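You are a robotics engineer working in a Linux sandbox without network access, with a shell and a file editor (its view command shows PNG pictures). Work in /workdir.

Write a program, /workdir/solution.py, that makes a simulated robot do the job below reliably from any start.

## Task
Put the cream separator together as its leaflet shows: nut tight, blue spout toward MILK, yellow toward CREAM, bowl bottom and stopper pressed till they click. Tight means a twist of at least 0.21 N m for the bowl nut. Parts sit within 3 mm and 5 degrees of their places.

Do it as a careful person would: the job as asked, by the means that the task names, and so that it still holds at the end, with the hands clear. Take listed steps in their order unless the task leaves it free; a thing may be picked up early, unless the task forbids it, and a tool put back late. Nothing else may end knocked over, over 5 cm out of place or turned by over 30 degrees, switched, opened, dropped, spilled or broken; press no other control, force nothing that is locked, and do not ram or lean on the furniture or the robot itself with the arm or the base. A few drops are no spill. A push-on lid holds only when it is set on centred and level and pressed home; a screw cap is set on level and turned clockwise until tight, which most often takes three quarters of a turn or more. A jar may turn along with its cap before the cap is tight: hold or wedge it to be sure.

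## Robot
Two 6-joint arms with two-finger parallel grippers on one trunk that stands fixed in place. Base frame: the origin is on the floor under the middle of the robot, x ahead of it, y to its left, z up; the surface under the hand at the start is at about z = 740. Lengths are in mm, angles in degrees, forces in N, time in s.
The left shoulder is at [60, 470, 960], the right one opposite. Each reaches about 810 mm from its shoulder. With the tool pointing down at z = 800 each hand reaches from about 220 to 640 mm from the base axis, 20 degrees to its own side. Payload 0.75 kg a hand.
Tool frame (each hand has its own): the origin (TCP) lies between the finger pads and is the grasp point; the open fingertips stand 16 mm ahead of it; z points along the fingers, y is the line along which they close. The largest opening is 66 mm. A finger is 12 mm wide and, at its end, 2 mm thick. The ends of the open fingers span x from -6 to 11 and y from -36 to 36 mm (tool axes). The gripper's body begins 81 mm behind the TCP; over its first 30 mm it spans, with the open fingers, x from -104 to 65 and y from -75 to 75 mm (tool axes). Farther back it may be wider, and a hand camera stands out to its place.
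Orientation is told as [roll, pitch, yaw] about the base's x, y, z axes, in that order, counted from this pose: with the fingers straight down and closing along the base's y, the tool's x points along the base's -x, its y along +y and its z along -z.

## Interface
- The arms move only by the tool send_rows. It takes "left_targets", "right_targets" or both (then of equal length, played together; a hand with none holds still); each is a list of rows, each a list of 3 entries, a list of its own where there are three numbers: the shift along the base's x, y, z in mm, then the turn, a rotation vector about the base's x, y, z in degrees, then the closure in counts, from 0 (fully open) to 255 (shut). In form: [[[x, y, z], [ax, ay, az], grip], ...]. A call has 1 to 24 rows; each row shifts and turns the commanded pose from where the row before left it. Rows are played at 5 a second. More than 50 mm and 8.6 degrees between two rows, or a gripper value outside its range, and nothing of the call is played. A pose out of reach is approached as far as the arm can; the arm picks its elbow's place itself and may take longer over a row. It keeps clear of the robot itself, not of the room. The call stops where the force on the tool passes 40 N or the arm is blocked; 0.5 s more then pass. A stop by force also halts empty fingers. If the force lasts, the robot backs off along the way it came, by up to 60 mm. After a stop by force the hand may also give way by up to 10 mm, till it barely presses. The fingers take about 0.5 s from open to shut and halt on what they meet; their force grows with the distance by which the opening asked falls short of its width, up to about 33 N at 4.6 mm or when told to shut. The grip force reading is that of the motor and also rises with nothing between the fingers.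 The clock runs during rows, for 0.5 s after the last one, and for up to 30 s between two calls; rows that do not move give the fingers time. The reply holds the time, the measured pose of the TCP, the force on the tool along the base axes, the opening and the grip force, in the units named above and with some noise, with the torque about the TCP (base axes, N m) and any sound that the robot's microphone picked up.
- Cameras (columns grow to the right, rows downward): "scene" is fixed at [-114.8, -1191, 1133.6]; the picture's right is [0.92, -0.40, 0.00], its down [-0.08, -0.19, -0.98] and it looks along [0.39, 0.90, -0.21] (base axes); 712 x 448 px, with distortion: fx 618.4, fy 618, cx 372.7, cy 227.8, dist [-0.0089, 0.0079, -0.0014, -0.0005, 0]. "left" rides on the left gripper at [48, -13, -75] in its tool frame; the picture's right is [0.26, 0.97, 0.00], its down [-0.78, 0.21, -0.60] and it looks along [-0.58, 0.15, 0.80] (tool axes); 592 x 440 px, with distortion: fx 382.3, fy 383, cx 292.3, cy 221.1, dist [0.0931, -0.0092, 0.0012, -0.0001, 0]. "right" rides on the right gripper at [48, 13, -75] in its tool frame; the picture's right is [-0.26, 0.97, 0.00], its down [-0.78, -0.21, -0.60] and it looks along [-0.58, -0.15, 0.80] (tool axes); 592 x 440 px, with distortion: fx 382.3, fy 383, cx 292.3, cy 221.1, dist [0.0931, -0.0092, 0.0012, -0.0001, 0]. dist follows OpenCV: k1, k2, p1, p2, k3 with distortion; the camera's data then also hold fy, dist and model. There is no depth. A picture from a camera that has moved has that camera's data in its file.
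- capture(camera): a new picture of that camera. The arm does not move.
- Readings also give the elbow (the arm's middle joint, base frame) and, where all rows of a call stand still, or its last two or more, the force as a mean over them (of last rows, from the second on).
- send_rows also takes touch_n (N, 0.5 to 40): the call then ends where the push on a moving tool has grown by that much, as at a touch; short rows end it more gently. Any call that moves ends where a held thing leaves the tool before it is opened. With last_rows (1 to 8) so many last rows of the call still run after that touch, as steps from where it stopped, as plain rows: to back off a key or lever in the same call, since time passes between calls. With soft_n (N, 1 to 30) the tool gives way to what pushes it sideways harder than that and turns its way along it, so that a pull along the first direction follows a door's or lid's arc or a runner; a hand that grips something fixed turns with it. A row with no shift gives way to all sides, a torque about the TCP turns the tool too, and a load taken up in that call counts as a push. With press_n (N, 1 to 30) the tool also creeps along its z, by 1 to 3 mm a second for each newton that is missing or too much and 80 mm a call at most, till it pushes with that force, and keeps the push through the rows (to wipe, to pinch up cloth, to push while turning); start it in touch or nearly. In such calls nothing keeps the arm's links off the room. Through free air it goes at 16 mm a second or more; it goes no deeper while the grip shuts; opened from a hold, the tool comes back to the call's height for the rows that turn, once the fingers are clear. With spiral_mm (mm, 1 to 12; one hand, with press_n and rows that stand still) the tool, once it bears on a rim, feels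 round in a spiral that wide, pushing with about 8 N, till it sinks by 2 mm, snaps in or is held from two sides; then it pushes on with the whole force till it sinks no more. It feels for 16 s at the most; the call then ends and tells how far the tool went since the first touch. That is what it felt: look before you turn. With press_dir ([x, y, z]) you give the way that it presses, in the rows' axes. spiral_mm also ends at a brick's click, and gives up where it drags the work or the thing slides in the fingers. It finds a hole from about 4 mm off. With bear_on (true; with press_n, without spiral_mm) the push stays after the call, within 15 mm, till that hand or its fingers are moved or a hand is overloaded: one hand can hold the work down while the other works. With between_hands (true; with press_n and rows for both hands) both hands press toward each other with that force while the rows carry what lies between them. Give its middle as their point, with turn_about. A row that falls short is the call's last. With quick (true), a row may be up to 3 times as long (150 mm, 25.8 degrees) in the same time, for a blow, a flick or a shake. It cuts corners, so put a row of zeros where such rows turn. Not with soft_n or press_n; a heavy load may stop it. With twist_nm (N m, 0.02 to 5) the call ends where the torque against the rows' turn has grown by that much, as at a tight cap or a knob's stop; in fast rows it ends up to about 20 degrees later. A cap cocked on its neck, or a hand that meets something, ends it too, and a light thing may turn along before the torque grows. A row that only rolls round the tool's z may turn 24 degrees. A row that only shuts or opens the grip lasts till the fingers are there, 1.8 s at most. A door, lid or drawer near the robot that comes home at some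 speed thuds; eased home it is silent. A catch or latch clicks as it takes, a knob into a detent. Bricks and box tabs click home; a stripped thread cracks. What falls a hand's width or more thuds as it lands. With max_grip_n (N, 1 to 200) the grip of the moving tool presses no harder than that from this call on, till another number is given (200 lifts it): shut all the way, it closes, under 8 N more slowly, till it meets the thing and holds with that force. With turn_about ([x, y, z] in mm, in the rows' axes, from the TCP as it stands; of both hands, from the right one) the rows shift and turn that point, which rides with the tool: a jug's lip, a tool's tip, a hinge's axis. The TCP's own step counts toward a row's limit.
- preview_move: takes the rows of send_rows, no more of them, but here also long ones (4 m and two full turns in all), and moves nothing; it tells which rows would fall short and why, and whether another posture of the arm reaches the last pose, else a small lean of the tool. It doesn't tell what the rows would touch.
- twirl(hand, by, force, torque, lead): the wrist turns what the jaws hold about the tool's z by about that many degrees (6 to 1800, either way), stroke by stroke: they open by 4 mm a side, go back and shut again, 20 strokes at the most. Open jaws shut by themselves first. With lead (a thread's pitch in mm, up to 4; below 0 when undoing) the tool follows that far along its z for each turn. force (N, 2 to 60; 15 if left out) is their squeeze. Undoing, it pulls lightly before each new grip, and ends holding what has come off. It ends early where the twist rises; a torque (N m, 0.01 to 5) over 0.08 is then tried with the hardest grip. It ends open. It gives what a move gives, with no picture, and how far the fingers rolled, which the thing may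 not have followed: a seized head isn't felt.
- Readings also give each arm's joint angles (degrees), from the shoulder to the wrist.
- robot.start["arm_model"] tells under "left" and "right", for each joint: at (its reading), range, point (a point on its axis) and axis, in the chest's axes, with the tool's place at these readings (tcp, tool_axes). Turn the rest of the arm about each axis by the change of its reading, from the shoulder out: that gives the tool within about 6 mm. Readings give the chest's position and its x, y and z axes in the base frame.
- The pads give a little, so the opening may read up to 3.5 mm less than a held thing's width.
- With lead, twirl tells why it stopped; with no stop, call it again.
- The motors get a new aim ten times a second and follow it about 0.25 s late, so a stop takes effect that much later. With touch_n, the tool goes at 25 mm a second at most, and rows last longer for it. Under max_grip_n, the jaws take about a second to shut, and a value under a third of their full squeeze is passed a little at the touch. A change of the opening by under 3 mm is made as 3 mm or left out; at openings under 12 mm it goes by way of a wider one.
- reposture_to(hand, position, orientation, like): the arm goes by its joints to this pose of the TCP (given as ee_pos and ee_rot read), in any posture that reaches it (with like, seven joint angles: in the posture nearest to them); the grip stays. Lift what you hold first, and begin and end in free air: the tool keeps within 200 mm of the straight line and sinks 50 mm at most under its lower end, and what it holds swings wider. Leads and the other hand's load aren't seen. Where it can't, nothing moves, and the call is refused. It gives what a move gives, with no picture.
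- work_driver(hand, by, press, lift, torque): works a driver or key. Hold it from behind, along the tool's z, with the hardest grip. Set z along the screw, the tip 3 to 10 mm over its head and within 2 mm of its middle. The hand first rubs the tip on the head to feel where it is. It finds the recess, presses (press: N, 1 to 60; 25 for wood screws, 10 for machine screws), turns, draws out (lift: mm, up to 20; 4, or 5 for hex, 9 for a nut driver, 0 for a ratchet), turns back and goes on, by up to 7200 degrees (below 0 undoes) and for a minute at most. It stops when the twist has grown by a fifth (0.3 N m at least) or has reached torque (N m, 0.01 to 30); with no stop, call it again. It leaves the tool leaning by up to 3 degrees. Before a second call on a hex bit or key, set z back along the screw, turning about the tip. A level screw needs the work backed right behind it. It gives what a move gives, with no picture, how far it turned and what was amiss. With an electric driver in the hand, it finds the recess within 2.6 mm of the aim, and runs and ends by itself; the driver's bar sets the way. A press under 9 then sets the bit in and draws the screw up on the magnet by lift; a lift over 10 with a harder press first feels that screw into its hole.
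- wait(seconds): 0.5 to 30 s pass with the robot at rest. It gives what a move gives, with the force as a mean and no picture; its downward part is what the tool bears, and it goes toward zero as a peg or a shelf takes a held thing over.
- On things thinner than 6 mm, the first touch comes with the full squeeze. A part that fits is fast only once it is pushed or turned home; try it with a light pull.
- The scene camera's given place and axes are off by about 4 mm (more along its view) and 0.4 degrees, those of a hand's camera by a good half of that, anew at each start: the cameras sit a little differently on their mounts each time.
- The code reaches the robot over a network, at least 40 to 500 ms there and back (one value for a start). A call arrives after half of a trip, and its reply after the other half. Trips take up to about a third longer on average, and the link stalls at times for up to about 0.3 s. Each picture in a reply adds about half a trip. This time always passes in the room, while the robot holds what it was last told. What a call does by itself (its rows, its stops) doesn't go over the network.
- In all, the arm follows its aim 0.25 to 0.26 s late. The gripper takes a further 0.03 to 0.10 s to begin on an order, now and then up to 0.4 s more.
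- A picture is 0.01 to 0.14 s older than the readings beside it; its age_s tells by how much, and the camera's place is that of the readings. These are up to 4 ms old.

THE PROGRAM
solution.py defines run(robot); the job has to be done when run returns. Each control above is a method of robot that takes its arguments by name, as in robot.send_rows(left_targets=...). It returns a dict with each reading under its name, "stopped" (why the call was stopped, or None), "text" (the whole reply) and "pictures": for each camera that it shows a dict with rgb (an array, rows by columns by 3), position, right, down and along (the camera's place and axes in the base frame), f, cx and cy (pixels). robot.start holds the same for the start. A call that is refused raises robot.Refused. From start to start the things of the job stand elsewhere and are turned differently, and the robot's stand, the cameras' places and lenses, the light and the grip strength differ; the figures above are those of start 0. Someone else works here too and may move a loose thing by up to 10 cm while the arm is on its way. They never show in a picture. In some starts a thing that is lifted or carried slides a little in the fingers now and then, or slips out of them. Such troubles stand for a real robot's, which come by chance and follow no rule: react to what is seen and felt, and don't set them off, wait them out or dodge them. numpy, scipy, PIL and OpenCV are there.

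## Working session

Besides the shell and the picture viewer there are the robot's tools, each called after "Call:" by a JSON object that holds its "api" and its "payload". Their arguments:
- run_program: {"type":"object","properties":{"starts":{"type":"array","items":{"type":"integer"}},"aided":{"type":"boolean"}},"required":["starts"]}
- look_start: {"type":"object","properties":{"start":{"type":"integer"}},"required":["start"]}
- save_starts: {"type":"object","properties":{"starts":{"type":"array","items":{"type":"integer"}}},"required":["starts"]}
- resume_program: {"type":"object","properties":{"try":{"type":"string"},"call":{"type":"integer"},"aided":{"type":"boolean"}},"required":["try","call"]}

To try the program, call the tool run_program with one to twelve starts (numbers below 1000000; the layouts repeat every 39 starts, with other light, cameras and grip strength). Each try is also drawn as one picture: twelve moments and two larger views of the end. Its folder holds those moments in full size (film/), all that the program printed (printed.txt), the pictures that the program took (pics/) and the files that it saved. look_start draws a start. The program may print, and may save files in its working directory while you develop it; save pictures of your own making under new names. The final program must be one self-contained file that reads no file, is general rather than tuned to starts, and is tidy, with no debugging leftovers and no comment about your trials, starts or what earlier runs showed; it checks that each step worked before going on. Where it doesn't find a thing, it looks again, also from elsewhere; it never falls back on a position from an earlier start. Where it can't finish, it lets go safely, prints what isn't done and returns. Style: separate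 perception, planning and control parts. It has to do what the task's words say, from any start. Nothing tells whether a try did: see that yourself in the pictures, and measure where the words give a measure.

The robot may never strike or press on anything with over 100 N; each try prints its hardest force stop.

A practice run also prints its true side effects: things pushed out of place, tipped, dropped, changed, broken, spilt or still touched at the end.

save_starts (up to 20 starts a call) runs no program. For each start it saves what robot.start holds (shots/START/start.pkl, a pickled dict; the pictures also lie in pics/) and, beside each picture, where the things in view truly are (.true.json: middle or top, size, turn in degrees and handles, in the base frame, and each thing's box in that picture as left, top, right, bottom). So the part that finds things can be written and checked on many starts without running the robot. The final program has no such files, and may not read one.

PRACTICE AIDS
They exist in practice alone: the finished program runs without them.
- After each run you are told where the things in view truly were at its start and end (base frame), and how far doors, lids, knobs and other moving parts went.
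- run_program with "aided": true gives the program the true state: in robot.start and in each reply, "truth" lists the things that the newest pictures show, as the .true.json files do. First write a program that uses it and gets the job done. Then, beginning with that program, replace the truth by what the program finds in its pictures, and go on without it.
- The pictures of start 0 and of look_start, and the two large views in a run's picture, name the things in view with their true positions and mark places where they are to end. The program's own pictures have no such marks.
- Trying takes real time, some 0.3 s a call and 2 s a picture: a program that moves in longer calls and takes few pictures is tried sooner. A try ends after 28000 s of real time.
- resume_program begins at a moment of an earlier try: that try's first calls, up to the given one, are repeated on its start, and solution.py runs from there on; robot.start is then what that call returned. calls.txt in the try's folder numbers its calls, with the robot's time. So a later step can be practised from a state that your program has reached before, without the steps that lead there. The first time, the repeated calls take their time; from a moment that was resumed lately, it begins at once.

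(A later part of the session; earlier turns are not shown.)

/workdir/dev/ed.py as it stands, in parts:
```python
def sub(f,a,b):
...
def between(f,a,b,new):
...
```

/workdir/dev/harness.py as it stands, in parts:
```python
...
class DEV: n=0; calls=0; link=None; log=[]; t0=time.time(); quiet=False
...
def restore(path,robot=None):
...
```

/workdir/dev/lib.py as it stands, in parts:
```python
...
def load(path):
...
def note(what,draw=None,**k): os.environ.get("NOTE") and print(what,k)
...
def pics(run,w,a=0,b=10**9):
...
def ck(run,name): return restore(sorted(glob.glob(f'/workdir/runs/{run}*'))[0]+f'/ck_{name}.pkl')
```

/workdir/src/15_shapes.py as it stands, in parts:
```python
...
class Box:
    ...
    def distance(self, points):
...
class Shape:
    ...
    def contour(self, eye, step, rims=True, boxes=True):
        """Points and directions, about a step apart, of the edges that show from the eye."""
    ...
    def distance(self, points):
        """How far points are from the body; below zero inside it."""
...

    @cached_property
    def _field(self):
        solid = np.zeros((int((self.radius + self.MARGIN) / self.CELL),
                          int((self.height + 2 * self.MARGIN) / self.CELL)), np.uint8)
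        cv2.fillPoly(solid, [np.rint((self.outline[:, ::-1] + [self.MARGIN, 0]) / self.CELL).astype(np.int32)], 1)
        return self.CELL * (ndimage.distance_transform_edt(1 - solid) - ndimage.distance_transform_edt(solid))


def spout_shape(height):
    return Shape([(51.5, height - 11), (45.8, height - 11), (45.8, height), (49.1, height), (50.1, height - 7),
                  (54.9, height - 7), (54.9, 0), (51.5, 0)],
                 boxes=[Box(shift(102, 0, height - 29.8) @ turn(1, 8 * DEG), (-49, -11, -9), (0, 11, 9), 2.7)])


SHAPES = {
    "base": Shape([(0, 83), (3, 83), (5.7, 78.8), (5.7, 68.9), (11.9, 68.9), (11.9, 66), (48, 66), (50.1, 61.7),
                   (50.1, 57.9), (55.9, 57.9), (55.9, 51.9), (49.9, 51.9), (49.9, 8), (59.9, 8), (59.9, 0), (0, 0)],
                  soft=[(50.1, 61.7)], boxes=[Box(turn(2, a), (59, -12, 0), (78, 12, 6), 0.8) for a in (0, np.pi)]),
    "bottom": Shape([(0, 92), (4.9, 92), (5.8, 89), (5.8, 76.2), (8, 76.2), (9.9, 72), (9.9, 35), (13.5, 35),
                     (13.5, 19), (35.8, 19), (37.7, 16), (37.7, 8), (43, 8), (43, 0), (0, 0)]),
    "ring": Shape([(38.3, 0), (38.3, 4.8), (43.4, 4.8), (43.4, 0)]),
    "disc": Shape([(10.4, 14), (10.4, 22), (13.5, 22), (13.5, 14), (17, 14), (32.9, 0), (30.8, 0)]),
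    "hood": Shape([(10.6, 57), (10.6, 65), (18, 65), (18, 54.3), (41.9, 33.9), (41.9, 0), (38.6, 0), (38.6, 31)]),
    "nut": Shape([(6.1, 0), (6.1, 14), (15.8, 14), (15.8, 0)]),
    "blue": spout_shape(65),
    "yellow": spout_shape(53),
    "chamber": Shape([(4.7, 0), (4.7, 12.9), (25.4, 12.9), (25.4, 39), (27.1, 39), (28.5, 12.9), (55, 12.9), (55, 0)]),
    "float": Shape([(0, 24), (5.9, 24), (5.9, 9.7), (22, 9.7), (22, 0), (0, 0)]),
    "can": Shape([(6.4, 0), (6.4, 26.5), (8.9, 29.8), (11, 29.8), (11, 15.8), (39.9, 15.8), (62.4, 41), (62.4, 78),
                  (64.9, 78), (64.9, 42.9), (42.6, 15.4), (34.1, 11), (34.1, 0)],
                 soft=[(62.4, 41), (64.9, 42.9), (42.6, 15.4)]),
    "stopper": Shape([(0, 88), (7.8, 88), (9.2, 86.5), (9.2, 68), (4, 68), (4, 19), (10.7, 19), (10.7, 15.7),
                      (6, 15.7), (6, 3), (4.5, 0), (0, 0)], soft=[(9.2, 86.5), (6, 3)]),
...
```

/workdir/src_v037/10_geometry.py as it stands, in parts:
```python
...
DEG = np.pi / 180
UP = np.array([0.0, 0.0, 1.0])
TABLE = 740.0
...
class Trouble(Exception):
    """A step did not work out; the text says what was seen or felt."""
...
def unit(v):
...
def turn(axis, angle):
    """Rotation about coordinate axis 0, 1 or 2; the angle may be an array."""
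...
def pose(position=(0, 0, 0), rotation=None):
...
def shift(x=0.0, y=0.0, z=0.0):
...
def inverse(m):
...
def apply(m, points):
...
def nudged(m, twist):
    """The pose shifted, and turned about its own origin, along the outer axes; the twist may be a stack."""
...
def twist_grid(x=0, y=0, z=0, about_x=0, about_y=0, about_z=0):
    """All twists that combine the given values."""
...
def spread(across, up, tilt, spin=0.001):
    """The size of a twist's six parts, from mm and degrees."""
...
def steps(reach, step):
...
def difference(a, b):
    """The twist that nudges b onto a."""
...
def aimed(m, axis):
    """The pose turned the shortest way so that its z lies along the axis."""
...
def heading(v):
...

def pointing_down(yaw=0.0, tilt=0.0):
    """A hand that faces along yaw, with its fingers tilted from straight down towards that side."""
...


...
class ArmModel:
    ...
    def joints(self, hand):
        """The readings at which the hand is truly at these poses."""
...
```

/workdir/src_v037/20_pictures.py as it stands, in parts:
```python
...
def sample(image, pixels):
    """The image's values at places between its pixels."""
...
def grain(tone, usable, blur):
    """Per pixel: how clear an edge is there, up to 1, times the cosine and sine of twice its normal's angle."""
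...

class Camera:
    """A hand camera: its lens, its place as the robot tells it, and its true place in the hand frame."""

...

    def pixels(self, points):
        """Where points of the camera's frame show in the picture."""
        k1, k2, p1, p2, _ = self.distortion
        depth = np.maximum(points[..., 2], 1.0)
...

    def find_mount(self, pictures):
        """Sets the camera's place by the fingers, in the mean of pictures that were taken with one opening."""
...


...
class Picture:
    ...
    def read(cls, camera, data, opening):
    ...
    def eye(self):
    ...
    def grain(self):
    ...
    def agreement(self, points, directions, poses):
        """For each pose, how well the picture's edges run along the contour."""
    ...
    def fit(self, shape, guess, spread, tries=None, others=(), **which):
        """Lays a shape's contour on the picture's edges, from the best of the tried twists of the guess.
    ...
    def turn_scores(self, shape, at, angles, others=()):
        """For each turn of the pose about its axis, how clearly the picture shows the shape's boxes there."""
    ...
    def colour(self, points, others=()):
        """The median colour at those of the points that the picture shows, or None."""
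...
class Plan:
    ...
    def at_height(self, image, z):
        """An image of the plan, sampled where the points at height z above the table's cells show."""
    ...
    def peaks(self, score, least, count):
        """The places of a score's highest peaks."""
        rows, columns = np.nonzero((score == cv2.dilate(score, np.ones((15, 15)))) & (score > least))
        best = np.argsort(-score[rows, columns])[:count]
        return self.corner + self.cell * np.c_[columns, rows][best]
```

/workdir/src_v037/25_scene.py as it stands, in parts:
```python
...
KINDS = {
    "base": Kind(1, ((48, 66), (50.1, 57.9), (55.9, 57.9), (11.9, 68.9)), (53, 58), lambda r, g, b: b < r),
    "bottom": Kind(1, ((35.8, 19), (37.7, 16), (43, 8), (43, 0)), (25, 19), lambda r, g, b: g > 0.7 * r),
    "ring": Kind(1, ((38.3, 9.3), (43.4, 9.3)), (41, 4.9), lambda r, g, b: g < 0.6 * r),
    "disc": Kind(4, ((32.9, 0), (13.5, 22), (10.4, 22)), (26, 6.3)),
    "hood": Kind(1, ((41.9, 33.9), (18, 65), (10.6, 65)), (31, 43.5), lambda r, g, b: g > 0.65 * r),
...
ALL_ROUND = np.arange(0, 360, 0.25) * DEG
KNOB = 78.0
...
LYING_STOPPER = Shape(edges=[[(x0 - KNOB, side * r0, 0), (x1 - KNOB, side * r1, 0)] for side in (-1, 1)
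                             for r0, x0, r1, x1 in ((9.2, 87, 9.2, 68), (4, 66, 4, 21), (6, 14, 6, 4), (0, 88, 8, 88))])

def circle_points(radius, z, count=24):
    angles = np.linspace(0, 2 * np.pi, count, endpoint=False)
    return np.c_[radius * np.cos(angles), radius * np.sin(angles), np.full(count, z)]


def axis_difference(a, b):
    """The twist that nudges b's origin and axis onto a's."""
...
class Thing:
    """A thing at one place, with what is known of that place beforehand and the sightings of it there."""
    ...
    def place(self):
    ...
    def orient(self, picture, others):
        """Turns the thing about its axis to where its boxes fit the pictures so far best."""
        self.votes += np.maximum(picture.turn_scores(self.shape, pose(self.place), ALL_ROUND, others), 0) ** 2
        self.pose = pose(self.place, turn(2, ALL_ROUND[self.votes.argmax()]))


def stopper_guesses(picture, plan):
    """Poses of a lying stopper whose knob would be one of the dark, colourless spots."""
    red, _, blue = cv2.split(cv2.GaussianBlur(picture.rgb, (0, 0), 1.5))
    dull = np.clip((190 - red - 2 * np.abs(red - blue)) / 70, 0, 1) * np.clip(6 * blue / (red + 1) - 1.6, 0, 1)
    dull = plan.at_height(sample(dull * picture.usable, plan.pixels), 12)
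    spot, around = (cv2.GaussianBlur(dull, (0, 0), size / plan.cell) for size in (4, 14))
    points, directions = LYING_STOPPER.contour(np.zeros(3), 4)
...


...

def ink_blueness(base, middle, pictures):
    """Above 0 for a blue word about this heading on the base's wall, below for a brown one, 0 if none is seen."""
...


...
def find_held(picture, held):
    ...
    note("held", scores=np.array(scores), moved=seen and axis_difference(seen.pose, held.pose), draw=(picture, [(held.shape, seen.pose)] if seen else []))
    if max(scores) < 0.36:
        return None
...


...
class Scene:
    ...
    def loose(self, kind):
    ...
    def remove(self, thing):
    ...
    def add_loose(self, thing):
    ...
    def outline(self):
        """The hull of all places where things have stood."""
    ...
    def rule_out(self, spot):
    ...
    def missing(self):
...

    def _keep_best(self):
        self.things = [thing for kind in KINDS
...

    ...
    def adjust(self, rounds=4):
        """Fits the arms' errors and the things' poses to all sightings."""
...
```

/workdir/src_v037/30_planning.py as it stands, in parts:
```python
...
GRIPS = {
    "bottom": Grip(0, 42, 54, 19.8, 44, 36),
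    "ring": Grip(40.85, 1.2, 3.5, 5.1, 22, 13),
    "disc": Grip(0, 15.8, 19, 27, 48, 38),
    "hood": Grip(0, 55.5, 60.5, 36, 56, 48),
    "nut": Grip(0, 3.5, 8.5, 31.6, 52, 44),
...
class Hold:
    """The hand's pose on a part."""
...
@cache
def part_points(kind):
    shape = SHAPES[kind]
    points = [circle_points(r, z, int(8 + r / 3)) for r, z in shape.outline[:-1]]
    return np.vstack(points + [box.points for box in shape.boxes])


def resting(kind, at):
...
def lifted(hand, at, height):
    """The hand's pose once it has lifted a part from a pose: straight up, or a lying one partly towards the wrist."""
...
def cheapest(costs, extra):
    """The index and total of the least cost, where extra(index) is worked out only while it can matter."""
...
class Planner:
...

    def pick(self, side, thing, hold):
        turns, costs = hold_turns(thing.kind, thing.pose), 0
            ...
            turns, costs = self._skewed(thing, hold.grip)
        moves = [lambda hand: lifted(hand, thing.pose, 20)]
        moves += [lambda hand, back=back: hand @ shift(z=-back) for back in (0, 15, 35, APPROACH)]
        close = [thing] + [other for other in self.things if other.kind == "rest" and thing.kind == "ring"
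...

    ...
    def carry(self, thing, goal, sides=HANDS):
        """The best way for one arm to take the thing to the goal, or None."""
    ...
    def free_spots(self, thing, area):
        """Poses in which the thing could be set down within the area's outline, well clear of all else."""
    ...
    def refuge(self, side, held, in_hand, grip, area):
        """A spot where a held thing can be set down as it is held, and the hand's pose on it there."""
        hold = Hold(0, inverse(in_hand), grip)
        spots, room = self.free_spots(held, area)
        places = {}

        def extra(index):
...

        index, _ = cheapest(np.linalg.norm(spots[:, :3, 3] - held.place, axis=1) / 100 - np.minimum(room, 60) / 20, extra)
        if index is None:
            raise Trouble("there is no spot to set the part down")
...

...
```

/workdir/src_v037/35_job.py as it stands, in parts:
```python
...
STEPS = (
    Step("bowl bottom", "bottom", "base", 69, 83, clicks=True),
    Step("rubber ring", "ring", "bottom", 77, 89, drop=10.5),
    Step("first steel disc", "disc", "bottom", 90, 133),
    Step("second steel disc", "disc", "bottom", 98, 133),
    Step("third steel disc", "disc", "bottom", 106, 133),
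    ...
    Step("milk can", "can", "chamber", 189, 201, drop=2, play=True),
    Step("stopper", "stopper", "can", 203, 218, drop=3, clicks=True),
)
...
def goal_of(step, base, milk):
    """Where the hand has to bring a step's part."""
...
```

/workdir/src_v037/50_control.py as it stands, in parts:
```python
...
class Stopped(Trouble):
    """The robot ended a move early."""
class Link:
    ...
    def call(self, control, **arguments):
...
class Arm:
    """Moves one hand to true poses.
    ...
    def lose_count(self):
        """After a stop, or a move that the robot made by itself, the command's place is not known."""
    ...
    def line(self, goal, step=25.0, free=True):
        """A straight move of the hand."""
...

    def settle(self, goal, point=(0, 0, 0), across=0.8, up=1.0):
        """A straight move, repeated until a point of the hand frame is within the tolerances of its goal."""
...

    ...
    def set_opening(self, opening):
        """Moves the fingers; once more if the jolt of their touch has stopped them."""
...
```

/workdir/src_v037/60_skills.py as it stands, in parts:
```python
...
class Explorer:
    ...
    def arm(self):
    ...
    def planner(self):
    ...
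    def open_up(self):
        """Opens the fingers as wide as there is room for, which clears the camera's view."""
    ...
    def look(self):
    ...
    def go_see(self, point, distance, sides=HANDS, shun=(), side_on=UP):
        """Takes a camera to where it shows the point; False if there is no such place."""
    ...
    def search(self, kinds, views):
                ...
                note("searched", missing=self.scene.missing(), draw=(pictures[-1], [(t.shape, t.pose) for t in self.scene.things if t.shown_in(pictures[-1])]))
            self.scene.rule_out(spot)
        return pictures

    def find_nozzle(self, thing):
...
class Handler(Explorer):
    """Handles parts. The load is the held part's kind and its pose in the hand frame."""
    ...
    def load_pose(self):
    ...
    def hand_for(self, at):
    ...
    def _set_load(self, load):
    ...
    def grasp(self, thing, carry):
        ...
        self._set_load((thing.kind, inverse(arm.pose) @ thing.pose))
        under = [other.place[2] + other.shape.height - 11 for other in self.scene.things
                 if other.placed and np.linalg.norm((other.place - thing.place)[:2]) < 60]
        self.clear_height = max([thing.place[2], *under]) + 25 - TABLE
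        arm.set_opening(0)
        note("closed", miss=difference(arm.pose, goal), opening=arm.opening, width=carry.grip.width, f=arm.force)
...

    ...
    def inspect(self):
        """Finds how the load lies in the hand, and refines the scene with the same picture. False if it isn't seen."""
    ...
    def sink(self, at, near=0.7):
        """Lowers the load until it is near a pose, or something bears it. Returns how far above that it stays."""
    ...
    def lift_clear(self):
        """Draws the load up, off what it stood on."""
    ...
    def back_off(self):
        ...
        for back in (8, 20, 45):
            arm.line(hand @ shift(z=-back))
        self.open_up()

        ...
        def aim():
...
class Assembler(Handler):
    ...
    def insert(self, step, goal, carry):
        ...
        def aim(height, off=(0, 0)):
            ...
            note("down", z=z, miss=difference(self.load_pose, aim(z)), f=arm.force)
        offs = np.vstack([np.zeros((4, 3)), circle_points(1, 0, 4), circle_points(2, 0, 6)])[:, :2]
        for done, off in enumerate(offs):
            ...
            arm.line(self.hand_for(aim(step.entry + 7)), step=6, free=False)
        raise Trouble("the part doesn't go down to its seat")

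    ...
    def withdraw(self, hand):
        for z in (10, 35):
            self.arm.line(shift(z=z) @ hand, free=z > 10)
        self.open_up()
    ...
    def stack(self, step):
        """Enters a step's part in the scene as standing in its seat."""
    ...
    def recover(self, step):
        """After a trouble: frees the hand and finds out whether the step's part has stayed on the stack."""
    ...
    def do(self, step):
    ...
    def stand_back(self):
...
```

```bash
cd /workdir; cat dev/ed.py; cat > /tmp/e1.py <<'E'
exec(open('dev/ed.py').read())
sub('20','''    def find_mount(self, pictures):''','''    def rays(self, pixels):
        """The points at depth 1 that show at these pixels."""
        lens = np.c_[np.eye(3, 2) * self.focal, [*self.centre, 1]]
        flat = cv2.undistortPoints(np.array(pixels, float), lens, np.array(self.distortion))[:, 0]
        return np.c_[flat, np.ones(len(flat))]

    def find_mount(self, pictures):''')
sub('20','''class Camera:''','''def peaks(score, least, count):
    """The columns and rows of an image's highest peaks."""
    rows, columns = np.nonzero((score == cv2.dilate(score, np.ones((15, 15)))) & (score > least))
    return np.c_[columns, rows][np.argsort(-score[rows, columns])[:count]]


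def grown_ellipse(points, normals, arc, pixel):
    """An ellipse through an arc of edge points and all others that go on from it.

    Returns the map that takes it to the unit circle, and those points' indices; or None.
    """
    for tolerance in (0.6, 2.5, 2.5, 2.5, 2.5, 1.2, 1.2):
        middle, sizes, angle = cv2.fitEllipseAMS((points[arc, :2] / pixel).astype(np.float32))
        if not 10 < min(sizes) <= max(sizes) < min(600, 5 * min(sizes)):
            return None
        frame = (shift(*middle) @ turn(2, angle * DEG))[:2, [0, 1, 3]] * [sizes[0] / 2, sizes[1] / 2, 1]
        to_circle = inverse(np.vstack([frame * pixel, UP]))
        slope = points @ to_circle.T * [1, 1, -1] @ to_circle
        across = slope[:, 0] + 1j * slope[:, 1]
        off = np.abs((slope * points).sum(axis=1) / across) / (2 * pixel)
        near = np.flatnonzero((off < tolerance) & (np.abs((across / normals).imag) < 0.25 * np.abs(across)))
        if np.isin(arc, near).mean() < 0.5:
            return None
        arc = near
    return to_circle, arc


class Camera:''')
sub('20','''    def pixels(self, points):
        return self.camera.pixels(apply(inverse(self.eye), points))
''','''    @cached_property
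    def dullness(self):
        """Near 1 where the picture is dark and colourless."""
        red, _, blue = cv2.split(cv2.GaussianBlur(self.rgb, (0, 0), 1.5))
        dark = np.clip((190 - red - 2 * np.abs(red - blue)) / 70, 0, 1)
        return dark * np.clip(6 * blue / (red + 1) - 1.6, 0, 1) * self.usable

    @cached_property
    def cones(self):
        """The cones from the eye, as quadrics in the camera's frame, along which edges run for much of a turn."""
        dx, dy = (cv2.Sobel(self.tone, -1, *order).astype(np.int16) for order in ((1, 0), (0, 1)))
        edges = cv2.Canny(dx, dy, 14, 32, L2gradient=True) * (self.usable > 0)
        index = np.cumsum(edges > 0).reshape(edges.shape) - 1
        rays = self.camera.rays(np.argwhere(edges)[:, ::-1])
        normals = np.exp(0.5j * np.angle(self.grain[edges > 0] @ [1, 1j]))
        chains = [index[chain[:, 0, 1], chain[:, 0, 0]]
                  for chain in cv2.findContours(edges, cv2.RETR_LIST, cv2.CHAIN_APPROX_NONE)[0]]
        arcs = [chain[first:first + count] for count in (200, 140, 100, 70, 50) for chain in chains
                for first in range(0, len(chain) - count, count // 3)]
        free, cones = np.ones(len(rays), bool), []
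        for arc in arcs:
            bent = abs(np.mean(normals[arc] ** 2)) < 0.8
            if bent and free[arc].mean() > 0.4 and (found := grown_ellipse(rays, normals, arc, 1 / self.camera.focal[0])):
                to_circle, arc = found
                free[arc] = False
                if len(np.unique(heading(to_circle @ rays[arc].T) // (5 * DEG))) > 21:
                    cones.append(to_circle.T * [1, 1, -1] @ to_circle)
        return cones

    def pixels(self, points):
        return self.camera.pixels(apply(inverse(self.eye), points))
''')
sub('20','''        rows, columns = np.nonzero((score == cv2.dilate(score, np.ones((15, 15)))) & (score > least))
        best = np.argsort(-score[rows, columns])[:count]
        return self.corner + self.cell * np.c_[columns, rows][best]''','''        return self.corner + self.cell * peaks(score, least, count)''')
sub('25','''    red, _, blue = cv2.split(cv2.GaussianBlur(picture.rgb, (0, 0), 1.5))
    dull = np.clip((190 - red - 2 * np.abs(red - blue)) / 70, 0, 1) * np.clip(6 * blue / (red + 1) - 1.6, 0, 1)
    dull = plan.at_height(sample(dull * picture.usable, plan.pixels), 12)
''','''    dull = plan.at_height(sample(picture.dullness, plan.pixels), 12)
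''')
sub('25','''        self.votes += np.maximum(picture.turn_scores(self.shape, pose(self.place), ALL_ROUND, others), 0) ** 2
        self.pose = pose(self.place, turn(2, ALL_ROUND[self.votes.argmax()]))
''','''        unturned = aimed(pose(self.place, self.anchor), self.pose[:3, 2])
        self.votes += np.maximum(picture.turn_scores(self.shape, unturned, ALL_ROUND, others), 0) ** 2
        self.pose = unturned @ turn(2, ALL_ROUND[self.votes.argmax()])
''')
sub('25','''def ink_blueness(''','''def rim_guesses(picture, shape):
    """Poses of a round part in which one of its wide rims would be one of the picture's ellipses."""
    for cone in picture.cones:
        (low, middle, high), axes = np.linalg.eigh(cone)
        ahead = np.sqrt((middle - low) / (high - low)) * axes[:, 0] * np.sign(axes[2, 0])
        for aside, way in itertools.product(np.sqrt((high - middle) / (high - low)) * np.outer((1, -1), axes[:, 2]), (1, -1)):
            centre = (low * aside + high * ahead) / np.sqrt(-low * high)
            facing = aimed(np.eye(4), way * (aside + ahead))
            yield from (picture.eye @ pose(r * centre, facing) @ shift(z=-z) for r, z in shape.rims if r > shape.girth / 2)


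def knob_guesses(pictures):
    """Poses of the stopper, pointing any way, whose knob would be a dark spot in all of the pictures."""
    spots = [cv2.GaussianBlur(p.dullness, (0, 0), 8) - cv2.GaussianBlur(p.dullness, (0, 0), 26) for p in pictures]
    points, directions = LYING_STOPPER.contour(np.zeros(3), 4)
    axes = unit(np.random.default_rng(0).normal(size=(9000, 3)))
    pixels = peaks(spots[-1], 0.08, 8)
    for ray in pictures[-1].camera.rays(pixels) if len(pixels) and len(pictures) > 1 else ():
        places = apply(pictures[-1].eye, np.outer(np.arange(80, 420), ray))
        knob = places[sum(sample(spot, p.pixels(places)) for spot, p in zip(spots, pictures)).argmax()]
        scores, frames = 0, np.tile(pose(knob), (len(axes), 1, 1))
        for picture in pictures:
            sideways = unit(np.cross(picture.eye[:3, 3] - knob, axes))
            frames[:, :3, :3] = np.dstack([axes, sideways, np.cross(axes, sideways)])
            scores = scores + picture.agreement(points, directions, frames)
        yield from (aimed(pose(knob), axis) @ shift(z=-KNOB) for axis in axes[np.argsort(-scores)[:4]])


def is_borne(shape, at, others, slack):
    """Whether a part at this pose would touch the table or another thing, without cutting into one."""
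    points = apply(at, shape.points)
    gap = min([points[:, 2].min() - TABLE] + [other.shape.distance(apply(inverse(other.pose), points)).min()
                                              for other in others if np.linalg.norm(other.place - at[:3, 3]) < 220])
    return abs(gap - 2) < slack


def find_astray(pictures, kind, others):
    """A part that leans or lies anyhow, as the last picture and maybe others show it: its sightings, the last first."""
    shape, looks = SHAPES[kind], KINDS[kind]
    wiggles = twist_grid(*[(-1, 0, 1)] * 3, *[steps(2, 2) * DEG] * 2)

    def promise(guess):
        contours = ((picture, *picture.contour(shape, guess, 9, (), boxes=False)) for picture in pictures)
        return sum(picture.agreement(points, directions, guess[None])[0] * min(share / 0.6, 1)
                   for picture, points, directions, share in contours)

    def sight(picture, guess):
        for reach in (1.5, 0.75):
            seen = picture.fit(shape, guess, spread(4, 4, 4), reach * wiggles, others, boxes=False)
            if seen is None:
                return None
            guess = seen.pose
        seen.colour = picture.colour(apply(guess, circle_points(*looks.paint)), others)
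        plain = seen.support > looks.support and seen.share > 0.3 and is_borne(shape, guess, others, 10)
        return seen if plain and seen.colour is not None and looks.colour(*seen.colour) else None

    guesses = knob_guesses(pictures) if kind == "stopper" else rim_guesses(pictures[-1], shape)
    guesses = [guess for guess in guesses if guess[2, 2] > -0.3 and is_borne(shape, guess, others, 15)]
    options = [[]]
    for first in filter(None, (sight(pictures[-1], guess) for guess in sorted(guesses, key=promise)[-10:])):
        options.append([first] + [seen for picture in pictures[:-1] if (seen := sight(picture, first.pose))
                                  and np.linalg.norm(axis_difference(seen.pose, first.pose) * [1, 1, 1, 40, 40, 40]) < 9])
    return max(options, key=lambda sightings: sum(seen.support - 0.4 for seen in sightings))


def ink_blueness(''')
sub('25','''def circle_points(radius, z, count=24):
    angles = np.linspace(0, 2 * np.pi, count, endpoint=False)
    return np.c_[radius * np.cos(angles), radius * np.sin(angles), np.full(count, z)]


''','')
sub('10','''def pointing_down(''','''def circle_points(radius, z, count=24):
    angles = np.linspace(0, 2 * np.pi, count, endpoint=False)
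    return np.c_[radius * np.cos(angles), radius * np.sin(angles), np.full(count, z)]


def pointing_down(''')
sub('30','''@cache
def part_points(kind):
    shape = SHAPES[kind]
    points = [circle_points(r, z, int(8 + r / 3)) for r, z in shape.outline[:-1]]
    return np.vstack(points + [box.points for box in shape.boxes])
''','''@cache
def part_points(kind):
    return np.vstack([SHAPES[kind].points] + [box.points for box in SHAPES[kind].boxes])
''')
sub('15','''    @cached_property
    def _field(self):''','''    @cached_property
    def points(self):
        """Points along the round body's rims."""
        return np.vstack([circle_points(r, z, int(8 + r / 3)) for r, z in self.outline[:-1]])

    @cached_property
    def _field(self):''')
sub('25','''    if max(scores) < 0.36:''','''    if max(scores) < 0.82 * KINDS[held.kind].again:''')
E
python /tmp/e1.py; cat > dev/t68.py <<'E'
from lib import *
ims=[];lab=[]
for run,k,a in (('037_start196',9,674),('037_start199',8,762),('037_start201',1,83),('026_start88',1,156),('037_start198',13,750))[int(sys.argv[1]):int(sys.argv[2])]:
    w=ck(run,f'step{k}'); kind=STEPS[k].kind
    P=pics(run,w,a,a+(24 if k<13 else 60))
    others=[t for t in w.scene.things if t.kind!=kind]; N=list(P)
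    for i,n in enumerate(N):
        t=time.time(); F=find_astray([P[m] for m in N[max(i-2,0):i+1]],kind,others); t=time.time()-t
        print(run,n,len(P[n].cones),'%.1fs'%t,*['| s%.2f sh%.2f'%(s.support,s.share)+str((s.pose[:3,3]-[0,0,740]).round(0))+str(s.pose[:3,2].round(2)) for s in F],flush=True)
E
cd dev; export OMP_NUM_THREADS=1; python t68.py 0 3 > /tmp/o1 2>&1 & python t68.py 3 5 > /tmp/o2 2>&1; wait; cat /tmp/o1 /tmp/o2
```

```text
def sub(f,a,b):
    import glob; f=glob.glob(f'/workdir/src/{f}*')[0]
    s=open(f).read(); assert s.count(a)==1,(f,a,s.count(a)); open(f,'w').write(s.replace(a,b))
def between(f,a,b,new):
    import glob; f=glob.glob(f'/workdir/src/{f}*')[0]
    s=open(f).read(); assert s.count(a)==1,(f,a,s.count(a)); i=s.index(a); j=s.index(b,i) if b else len(s); open(f,'w').write(s[:i]+new+s[j:])
037_start196 674 23 1.5s | s0.85 sh0.41[416. -57. 117.][-0.53 -0.35  0.77]
037_start196 676 22 2.0s | s0.80 sh0.93[415. -57. 117.][-0.53 -0.35  0.77] | s0.85 sh0.41[416. -57. 117.][-0.53 -0.35  0.77]
037_start196 678 38 3.3s | s0.79 sh0.75[415. -57. 116.][-0.53 -0.35  0.77] | s0.85 sh0.41[416. -57. 117.][-0.53 -0.35  0.77] | s0.79 sh0.94[415. -57. 117.][-0.53 -0.35  0.77]
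037_start196 680 8 0.2s
037_start196 682 5 0.2s
037_start196 684 11 0.9s
037_start196 686 8 0.2s
037_start196 689 0 0.1s
037_start196 692 0 0.1s
037_start196 694 2 0.1s
037_start196 697 10 0.1s
037_start199 762 27 1.5s | s0.78 sh0.62[ 308. -219.   10.][-0.18 -0.01  0.98]
037_start199 764 11 0.3s
037_start199 766 29 1.7s
037_start199 768 25 2.2s | s0.75 sh0.94[ 309. -219.   10.][-0.18 -0.01  0.98]
037_start199 770 13 1.0s
037_start199 772 28 1.4s
037_start199 774 7 0.8s
037_start199 776 30 1.5s | s0.68 sh0.73[ 308. -219.   10.][-0.18 -0.01  0.98]
037_start199 778 13 0.8s
037_start199 780 21 1.8s | s0.89 sh0.38[ 308. -219.   10.][-0.18 -0.01  0.98] | s0.68 sh0.73[ 308. -219.   10.][-0.18 -0.01  0.98]
037_start199 782 8 0.1s
037_start199 784 14 0.6s
037_start199 786 21 1.2s
037_start201 83 48 1.9s
037_start201 85 58 1.7s | s0.69 sh0.80[ 407. -149.   80.][-0.27  0.25  0.93]
037_start201 87 34 1.7s | s0.72 sh0.78[ 406. -150.   80.][-0.5   0.04  0.86] | s0.79 sh0.90[ 406. -149.   80.][-0.51  0.05  0.86]
037_start201 89 40 0.9s
037_start201 91 9 0.7s
037_start201 93 30 1.4s | s0.85 sh0.53[ 405. -149.   80.][-0.53  0.04  0.85] | s0.68 sh0.53[ 406. -150.   80.][-0.51  0.05  0.86]
037_start201 95 22 0.7s
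037_start201 97 4 0.3s
037_start201 99 11 0.6s
037_start201 102 18 0.5s
037_start201 105 25 1.0s
037_start201 107 31 0.8s
026_start88 158 24 1.1s
026_start88 160 52 1.5s
026_start88 162 43 1.6s | s0.81 sh0.85[423. -92. 113.][0.09 0.78 0.62] | s0.67 sh0.91[424. -91. 114.][0.09 0.76 0.64] | s0.82 sh0.84[423. -92. 113.][0.09 0.78 0.62]
026_start88 164 26 1.0s
026_start88 166 27 1.2s
026_start88 168 21 0.8s
026_start88 170 10 0.7s
026_start88 172 21 1.0s | s0.80 sh0.56[423. -91. 113.][0.09 0.78 0.62]
026_start88 174 17 0.8s
026_start88 176 24 0.8s
026_start88 178 28 0.6s
026_start88 180 39 0.9s
037_start198 750 12 0.0s
037_start198 752 19 1.3s | s0.65 sh1.00[ 416. -101.  215.][ 0.04 -0.71  0.71] | s0.54 sh1.00[ 415. -102.  214.][ 0.04 -0.71  0.7 ]
037_start198 756 9 1.8s | s0.62 sh0.93[ 416. -105.  220.][ 0.04 -0.69  0.72] | s0.55 sh1.00[ 415. -102.  214.][ 0.04 -0.71  0.7 ] | s0.65 sh1.00[ 416. -102.  214.][ 0.04 -0.71  0.71]
037_start198 759 7 0.8s
037_start198 762 4 1.3s
037_start198 765 9 1.2s
037_start198 767 17 0.6s
037_start198 770 7 1.3s
037_start198 773 0 0.0s
037_start198 775 10 1.3s
037_start198 777 0 0.0s
037_start198 779 15 1.0s
037_start198 782 9 0.2s
037_start198 784 2 1.2s
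037_start198 786 26 1.5s
037_start198 788 0 0.0s
037_start198 790 0 0.0s
037_start198 792 0 0.0s
037_start198 795 44 1.4s
037_start198 797 10 2.0s | s0.67 sh1.00[ 416. -103.  217.][ 0.04 -0.7   0.72] | s0.73 sh1.00[ 414. -103.  217.][ 0.03 -0.69  0.72]
037_start198 799 7 1.2s
037_start198 802 1 1.5s
037_start198 805 8 1.1s
037_start198 808 3 0.9s
```

```bash
cd /workdir; cat > /tmp/e2.py <<'E'
exec(open('dev/ed.py').read())
sub('25','''    def _keep_best(self):''','''    def lost(self, kinds):
        """Those of the kinds that are missing and have been seen before."""
        return [kind for kind in self.missing() if kind in kinds and any(thing.kind == kind for thing in self.former)]

    def summit(self):
        tops = [apply(thing.pose, thing.shape.height * UP) for thing in self.things if thing.placed]
        return max(tops, key=lambda top: top[2])

    def trace(self, kind, pictures):
        """Adds a part that leans or lies anyhow, if two pictures agree on it. Returns its seeming middle, or None."""
        sightings = find_astray(pictures, kind, self.things)
        note("astray", s=[(round(seen.support, 2), seen.pose[:3, 3].round(), seen.pose[:3, 2].round(2)) for seen in sightings], draw=sightings and (pictures[-1], [(SHAPES[kind], sightings[0].pose)]))
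        if len(sightings) > 1:
            self.add_loose(Thing(kind, sightings[0].pose, None))
            self.things[-1].sightings = sightings[::-1]
            self.adjust()
        return apply(sightings[0].pose, SHAPES[kind].height / 2 * UP) if sightings else None

    def _keep_best(self):''')
sub('60','''            self.scene.rule_out(spot)
        return pictures
''','''                for kind in self.scene.lost(kinds):
                    if (lead := self.scene.trace(kind, pictures[-1:])) is not None:
                        self.look_round(kind, lead, pictures[-1:])
            for kind in self.scene.lost(kinds) if done == 1 else ():
                self.look_round(kind, self.scene.summit(), [])
            self.scene.rule_out(spot)
        return pictures

    def look_round(self, kind, point, pictures):
        """Looks at a point from side after side, until two pictures agree on a lost part."""
        while self.scene.lost([kind]) and len(pictures) < 4:
            if not self.go_see(point, 220, shun=[picture.eye[:3, 3] for picture in pictures]):
                break
            pictures.append(self.look())
            if self.scene.lost([kind]):
                self.scene.trace(kind, pictures)
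''')
sub('30','''    def pick(self, side, thing, hold):''','''    def rise(self, thing):
        """How far a thing has to be lifted: off the table, or clear of the stack."""
        if thing.placed or thing.place[2] < TABLE + 40:
            return 25.0
        top = max(other.place[2] + other.shape.height for other in self.things if other.placed)
        return max(top + 14 - apply(thing.pose, thing.shape.points)[:, 2].min(), 25)

    def pick(self, side, thing, hold):''')
sub('30','''        moves = [lambda hand: lifted(hand, thing.pose, 20)]
''','''        moves = [lambda hand: lifted(hand, thing.pose, self.rise(thing) - 5)]
''')
sub('60','''        under = [other.place[2] + other.shape.height - 11 for other in self.scene.things
                 if other.placed and np.linalg.norm((other.place - thing.place)[:2]) < 60]
        self.clear_height = max([thing.place[2], *under]) + 25 - TABLE
''','''        self.clear_height = thing.place[2] + self.planner.rise(thing) - TABLE
''')
sub('30','''        hold = Hold(0, inverse(in_hand), grip)
        spots, room = self.free_spots(held, area)
        places = {}
''','''        hand = inverse(in_hand)
        hold = Hold(0, turn(2, -heading(hand[:3, 2]) * (held.kind == "stopper")) @ hand, grip)
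        spots, room = self.free_spots(held, area)
        costs = np.linalg.norm(spots[:, :3, 3] - held.place, axis=1) / 100 - np.minimum(room, 60) / 20
        spots, places = np.concatenate([spots, shift(z=7) @ spots]), {}
''')
sub('30','''        index, _ = cheapest(np.linalg.norm(spots[:, :3, 3] - held.place, axis=1) / 100 - np.minimum(room, 60) / 20, extra)
''','''        index, _ = cheapest(np.r_[costs, costs + 8], extra)
''')
sub('50','''    def settle(self, goal''','''    def retreat(self, goal, free=True):
        """A straight move as far towards a pose as the arm reaches."""
        poses = nudged(self.pose, np.outer(np.linspace(1, 0.2, 5), difference(goal, self.pose)))
        for hand in poses[np.isfinite(self.model.joints(poses)).all(axis=1)][:1]:
            self.line(hand, free=free)

    def settle(self, goal''')
sub('60','''            arm.line(hand @ shift(z=-back))
        self.open_up()''','''            arm.retreat(hand @ shift(z=-back))
        self.open_up()''')
sub('60','''            self.arm.line(shift(z=z) @ hand, free=z > 10)''','''            self.arm.retreat(shift(z=z) @ hand, free=z > 10)''')
between('60','''        offs = np.vstack([np.zeros((4, 3))''','''        raise Trouble("the part doesn't go down''','''        offs = twist_grid(*[steps(3, 0.25)] * 2)[:, :2]
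        odds = np.exp(-(offs ** 2).sum(axis=1) / 2.5)
        for _ in range(14):
            off = offs[odds.argmax()]
            self.inspect()
            arm.settle(self.hand_for(aim(step.entry + 2.5, off)), self.foot)
            note("entry", miss=difference(self.load_pose, aim(step.entry + 2.5)), f=arm.force)
            if step.kind == "ring":
                return arm.settle(self.hand_for(aim(end)), self.foot)
            above = self.load_pose
            arm.line(self.hand_for(aim(step.entry - 4.5, off)), step=4, free=False)
            note("in", miss=difference(self.load_pose, aim(step.entry - 4)), f=arm.force)
            tried = ((above + self.load_pose) / 2 - aim(top))[:2, 3]
            odds *= 1 - 0.7 * np.exp(-((offs - tried) ** 2).sum(axis=1) / 1.7)
            if self.height < step.entry - 1.7:
                short = self.sink(aim(end), 2 if step.drop else 0.7)
                aside = np.linalg.norm((self.load_pose - aim(end))[:2, 3])
                if short < min((step.entry - end) / 2, 4) and (not step.thread or aside < 3.2):
                    return
            arm.line(self.hand_for(aim(step.entry + 7)), step=6, free=False)
''')
sub('35','''"can", 203, 218,''','''"can", 203, 216,''')
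E
python /tmp/e2.py; cat > dev/t73.py <<'E'
from lib import *
# refuge for the stopper as held above the can
for run in ('037_start198','036_start183','037_start204'):
    w=ck(run,'step13'); goal=goal_of(STEPS[13],w.base,w.milk); th=w.scene.loose('stopper')[0]; c=w.planner.carry(th,goal); w.scene.things.remove(th)
    for dz in (0,6):
        t=time.time(); ih=shift(z=-dz)@inverse(c.place)
        try: g,pl=w.planner.refuge(c.side,Thing('stopper',shift(z=goal.above)@goal.pose,None),ih,c.grip,w.area); print(run,dz,g.pose[:3,2:].T,(g.pose@pl)[:3,2],time.time()-t)
        except Trouble as e: print(run,dz,e,time.time()-t)
E
cd dev; export OMP_NUM_THREADS=1; python t73.py; cd ..; grep -n "checkpoint step9" runs/037_start196/notes.txt; grep -n "checkpoint step8" runs/037_start199/notes.txt;  grep -n "checkpoint step1 " runs/037_start201/notes.txt runs/026_start88/notes.txt; cat dev/build.sh
```

```text
037_start198 0 [[ -0.5    0.87   0.  ]
 [518.95 -29.34 750.5 ]] [ 0.28 -0.33 -0.9 ] 0.5184123516082764
037_start198 6 [[ -0.5    0.87   0.  ]
 [518.95 -29.34 757.5 ]] [ 0.28 -0.33 -0.9 ] 8.950016498565674
380:[651] checkpoint step9 call=651 t=1772.76
385:[743] checkpoint step8 call=743 t=1945.89
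runs/037_start201/notes.txt:26:[62] checkpoint step1 call=62 t=572.92
runs/026_start88/notes.txt:36:[84] checkpoint step1 call=84 t=241.71
#!/bin/bash
# build.sh [dev run file]
cd /workdir
if [ -z "$1" ]; then cat src/*.py | grep -v '^ *note(' > solution.py; else cat src/*.py dev/harness.py $1 > solution.py; fi
python -m py_compile solution.pyTraceback (most recent call last):
  File "/workdir/dev/t73.py", line 6, in <module>
    t=time.time(); ih=shift(z=-dz)@inverse(c.place)
                                           ^^^^^^^
AttributeError: 'NoneType' object has no attribute 'place'
```

```bash
cd /workdir; cat > dev/e16.py <<'E'


def after_slip(robot,run,k,side,n,last):
    import glob
    w=restore(sorted(glob.glob(f'/workdir/runs/{run}*'))[0]+f'/ck_step{k}.pkl',robot); step=STEPS[k]; DEV.calls=n
    for a in w.arms.values(): a.lose_count()
    w.side=side; w.grip=GRIPS[step.kind]; w.topmost=None; w.arm.grip=255
    w.scene.remove(w.scene.loose(step.kind)[0]); w._set_load((step.kind,np.eye(4)))
    try:
        w.recover(step)
        for step in STEPS[k:last+1]: w.do(step)
    except Trouble as t: print(t)
    w.stand_back()
def run(robot): after_slip(robot,'037_start201',1,'right',76,1)
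E
dev/build.sh dev/e16.py; sed -n 74,80p runs/037_start201/calls.txt | cut -c1-150
```

```text
74 165.9 s send_rows
75 166.1 s capture
76 170.2 s send_rows
77 171.1 s send_rows
78 172.0 s send_rows
79 173.1 s send_rows
80 173.9 s send_rows
```

Call:
{"api": "resume_program", "payload": {"try": "037_start201", "call": 76}}

```text
start 201: the program ran to its end; ended at 258 s after 58 calls; force stops 0; side effects: none; picture: runs/038_start201/film.png
truly, at the start (base frame, mm): rubber ring middle [263.0, 143.0, 751.0], turned -86.0 degrees; steel disc middle [465.0, -23.0, 751.0], turned 85.0 degrees; steel disc middle [383.0, 99.0, 751.0], turned 99.0 degrees; steel disc middle [420.0, 228.0, 751.0], turned 86.0 degrees; brass top disc middle [652.0, 188.0, 751.0], turned 176.0 degrees; bowl hood middle [544.0, 84.0, 772.0], turned 8.0 degrees; blue milk spout middle [268.0, -342.0, 772.0], turned 95.0 degrees; yellow cream spout middle [509.0, -268.0, 766.0], turned 163.0 degrees; float chamber middle [322.0, -511.0, 759.0], turned 80.0 degrees; orange float middle [555.0, -136.0, 752.0], turned -116.0 degrees; milk can middle [545.0, -470.0, 779.0], turned 55.0 degrees; bowl bottom middle [262.0, -11.0, 786.0], turned -98.0 degrees; bowl nut middle [503.0, 229.0, 747.0], turned -159.0 degrees; can stopper middle [299.0, -142.0, 751.0], turned -113.0 degrees; stopper holder middle [260.0, -150.0, 751.0], turned -90.0 degrees; ring rest middle [263.0, 143.0, 744.0], turned -86.0 degrees
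truly, at the end (base frame, mm): rubber ring middle [420.0, -150.0, 820.0], turned -159.0 degrees; steel disc middle [465.0, -23.0, 751.0], turned 85.0 degrees; steel disc middle [383.0, 99.0, 751.0], turned 99.0 degrees; steel disc middle [420.0, 228.0, 751.0], turned 86.0 degrees; brass top disc middle [652.0, 188.0, 751.0], turned 176.0 degrees; bowl hood middle [544.0, 84.0, 772.0], turned 8.0 degrees; blue milk spout middle [268.0, -342.0, 772.0], turned 95.0 degrees; yellow cream spout middle [509.0, -268.0, 766.0], turned 163.0 degrees; float chamber middle [322.0, -511.0, 759.0], turned 80.0 degrees; orange float middle [555.0, -136.0, 752.0], turned -116.0 degrees; milk can middle [545.0, -470.0, 779.0], turned 55.0 degrees; bowl bottom middle [420.0, -150.0, 855.0], turned -128.0 degrees; bowl nut middle [503.0, 229.0, 747.0], turned -159.0 degrees; can stopper middle [299.0, -142.0, 751.0], turned -113.0 degrees
```

```bash
cd /workdir; cut -c1-200 runs/038_start201/notes.txt | grep -v near; cat runs/038_start201/printed.txt
```

```text
[83] seated off=None
[85] seated off=None
[87] seated off=None
[87] checkpoint step1 call=87 t=129.21
[87] ==== rubber ring 
[87] search missing=['ring'] spot=[ 455. -220.  745.]
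[89] searched missing=['ring']
[89] astray s=[(0.71, array([ 406., -150.,  820.]), array([-0.51,  0.04,  0.86]))]
[91] astray s=[(0.76, array([ 406., -149.,  820.]), array([-0.5 ,  0.04,  0.86])), (0.71, array([ 406., -150.,  820.]), array([-0.51,  0.04,  0.86]))]
[91] plan direct=0.88 relay=False side=right tilt=5.00
[94] before grip there=True fresh=True s=0.78 share=0.48 off=[ 0.03  0.04  0.09 -0.19 -0.03 -0.11] votes=0.00
[97] before grip there=True fresh=True s=0.79 share=0.26 off=[ 0.01  0.01  0.02 -0.08 -0.01 -0.05] votes=0.00
[102] at grip miss=[-0.11  1.36  1.07 -0.16 -0.47  0.4 ]
[103] closed miss=[-0.71  0.53 -0.89  0.06 -0.12 -0.23] opening=4.30 width=5.10 f=[1.4 1.8 3.9]
[109] held scores=[0.53 0.59] moved=[-0.82  0.82 -0.42 -0.42  2.09 -0.34]
[111] held scores=[0.65 0.61] moved=[ 0.19  0.05 -0.46  0.23 -1.04  0.  ]
[112] down z=168.00 miss=[ 0.26  0.03  0.98  0.38 -0.08 -0.43] f=[-3.1 -2.  -0.1]
[113] down z=141.00 miss=[ 1.03  0.75 -1.12  0.22  0.29 -0.31] f=[1.3 1.3 0.8]
[114] down z=119.00 miss=[ 0.21 -1.52  0.51 -0.15  0.12 -0.02] f=[0.8 0.1 1.2]
[115] down z=97.00 miss=[ 0.4  -1.31  1.   -0.09  0.04 -0.01] f=[ 1.1 -0.6  0.9]
[116] held scores=[0.51 0.46] moved=[-0.15 -0.1   0.14 -0.45  0.24 -0.  ]
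[120] entry miss=[ 0.24 -0.66  0.07  0.    0.08  0.01] f=[-2.9 -1.8  0.6]
[129] seated off=None
[132] seated off=[ 0.74  0.36 -0.05  0.07 -0.05  0.  ]
```

```bash
cd /workdir; cat > dev/drops.py <<'E'

DEV.drop=None; DEV.w=None
_take=Handler.take; _follow=Arm.follow; _let=Handler.let_go
def _take2(self,thing,carry):
    if DEV.w is None: DEV.rng=np.random.default_rng(int(abs(self.link.robot.start['left_ee_pos'][0]*10+self.base.place[1]*1000)))
    DEV.w=self; DEV.drop=None
    self.grasp(thing,carry)
    if self.attempt==0 and DEV.rng.random()<.3: DEV.drop=int(DEV.rng.integers(6,36))
    self.lift_clear(); self.inspect()
Handler.take=_take2
def _let2(self): DEV.drop=None; _let(self)
Handler.let_go=_let2
def _follow2(self,path,free=True,**o):
    if DEV.drop is None or not DEV.w.load: return _follow(self,path,free,**o)
    if DEV.drop>len(path):
        DEV.drop-=len(path); return _follow(self,path,free,**o)
    n=max(DEV.drop,1); DEV.drop=None
    _follow(self,path[:n],free,**o)
    note('DROP',kind=DEV.w.load[0],at=DEV.w.load_pose[:3,3]-[0,0,740],axis=DEV.w.load_pose[:3,2],base=DEV.w.base.place[:2])
    self.set_opening(DEV.w.grip.narrow); self.link.call('wait',seconds=1.0); 
    if DEV.w.load_pose[2,3]>0: self.set_opening(0)
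    raise Stopped('dropped by the test')
Arm.follow=_follow2
E
dev/build.sh dev/drops.py; cp -r src src_v039
```

```text
(no output)
```

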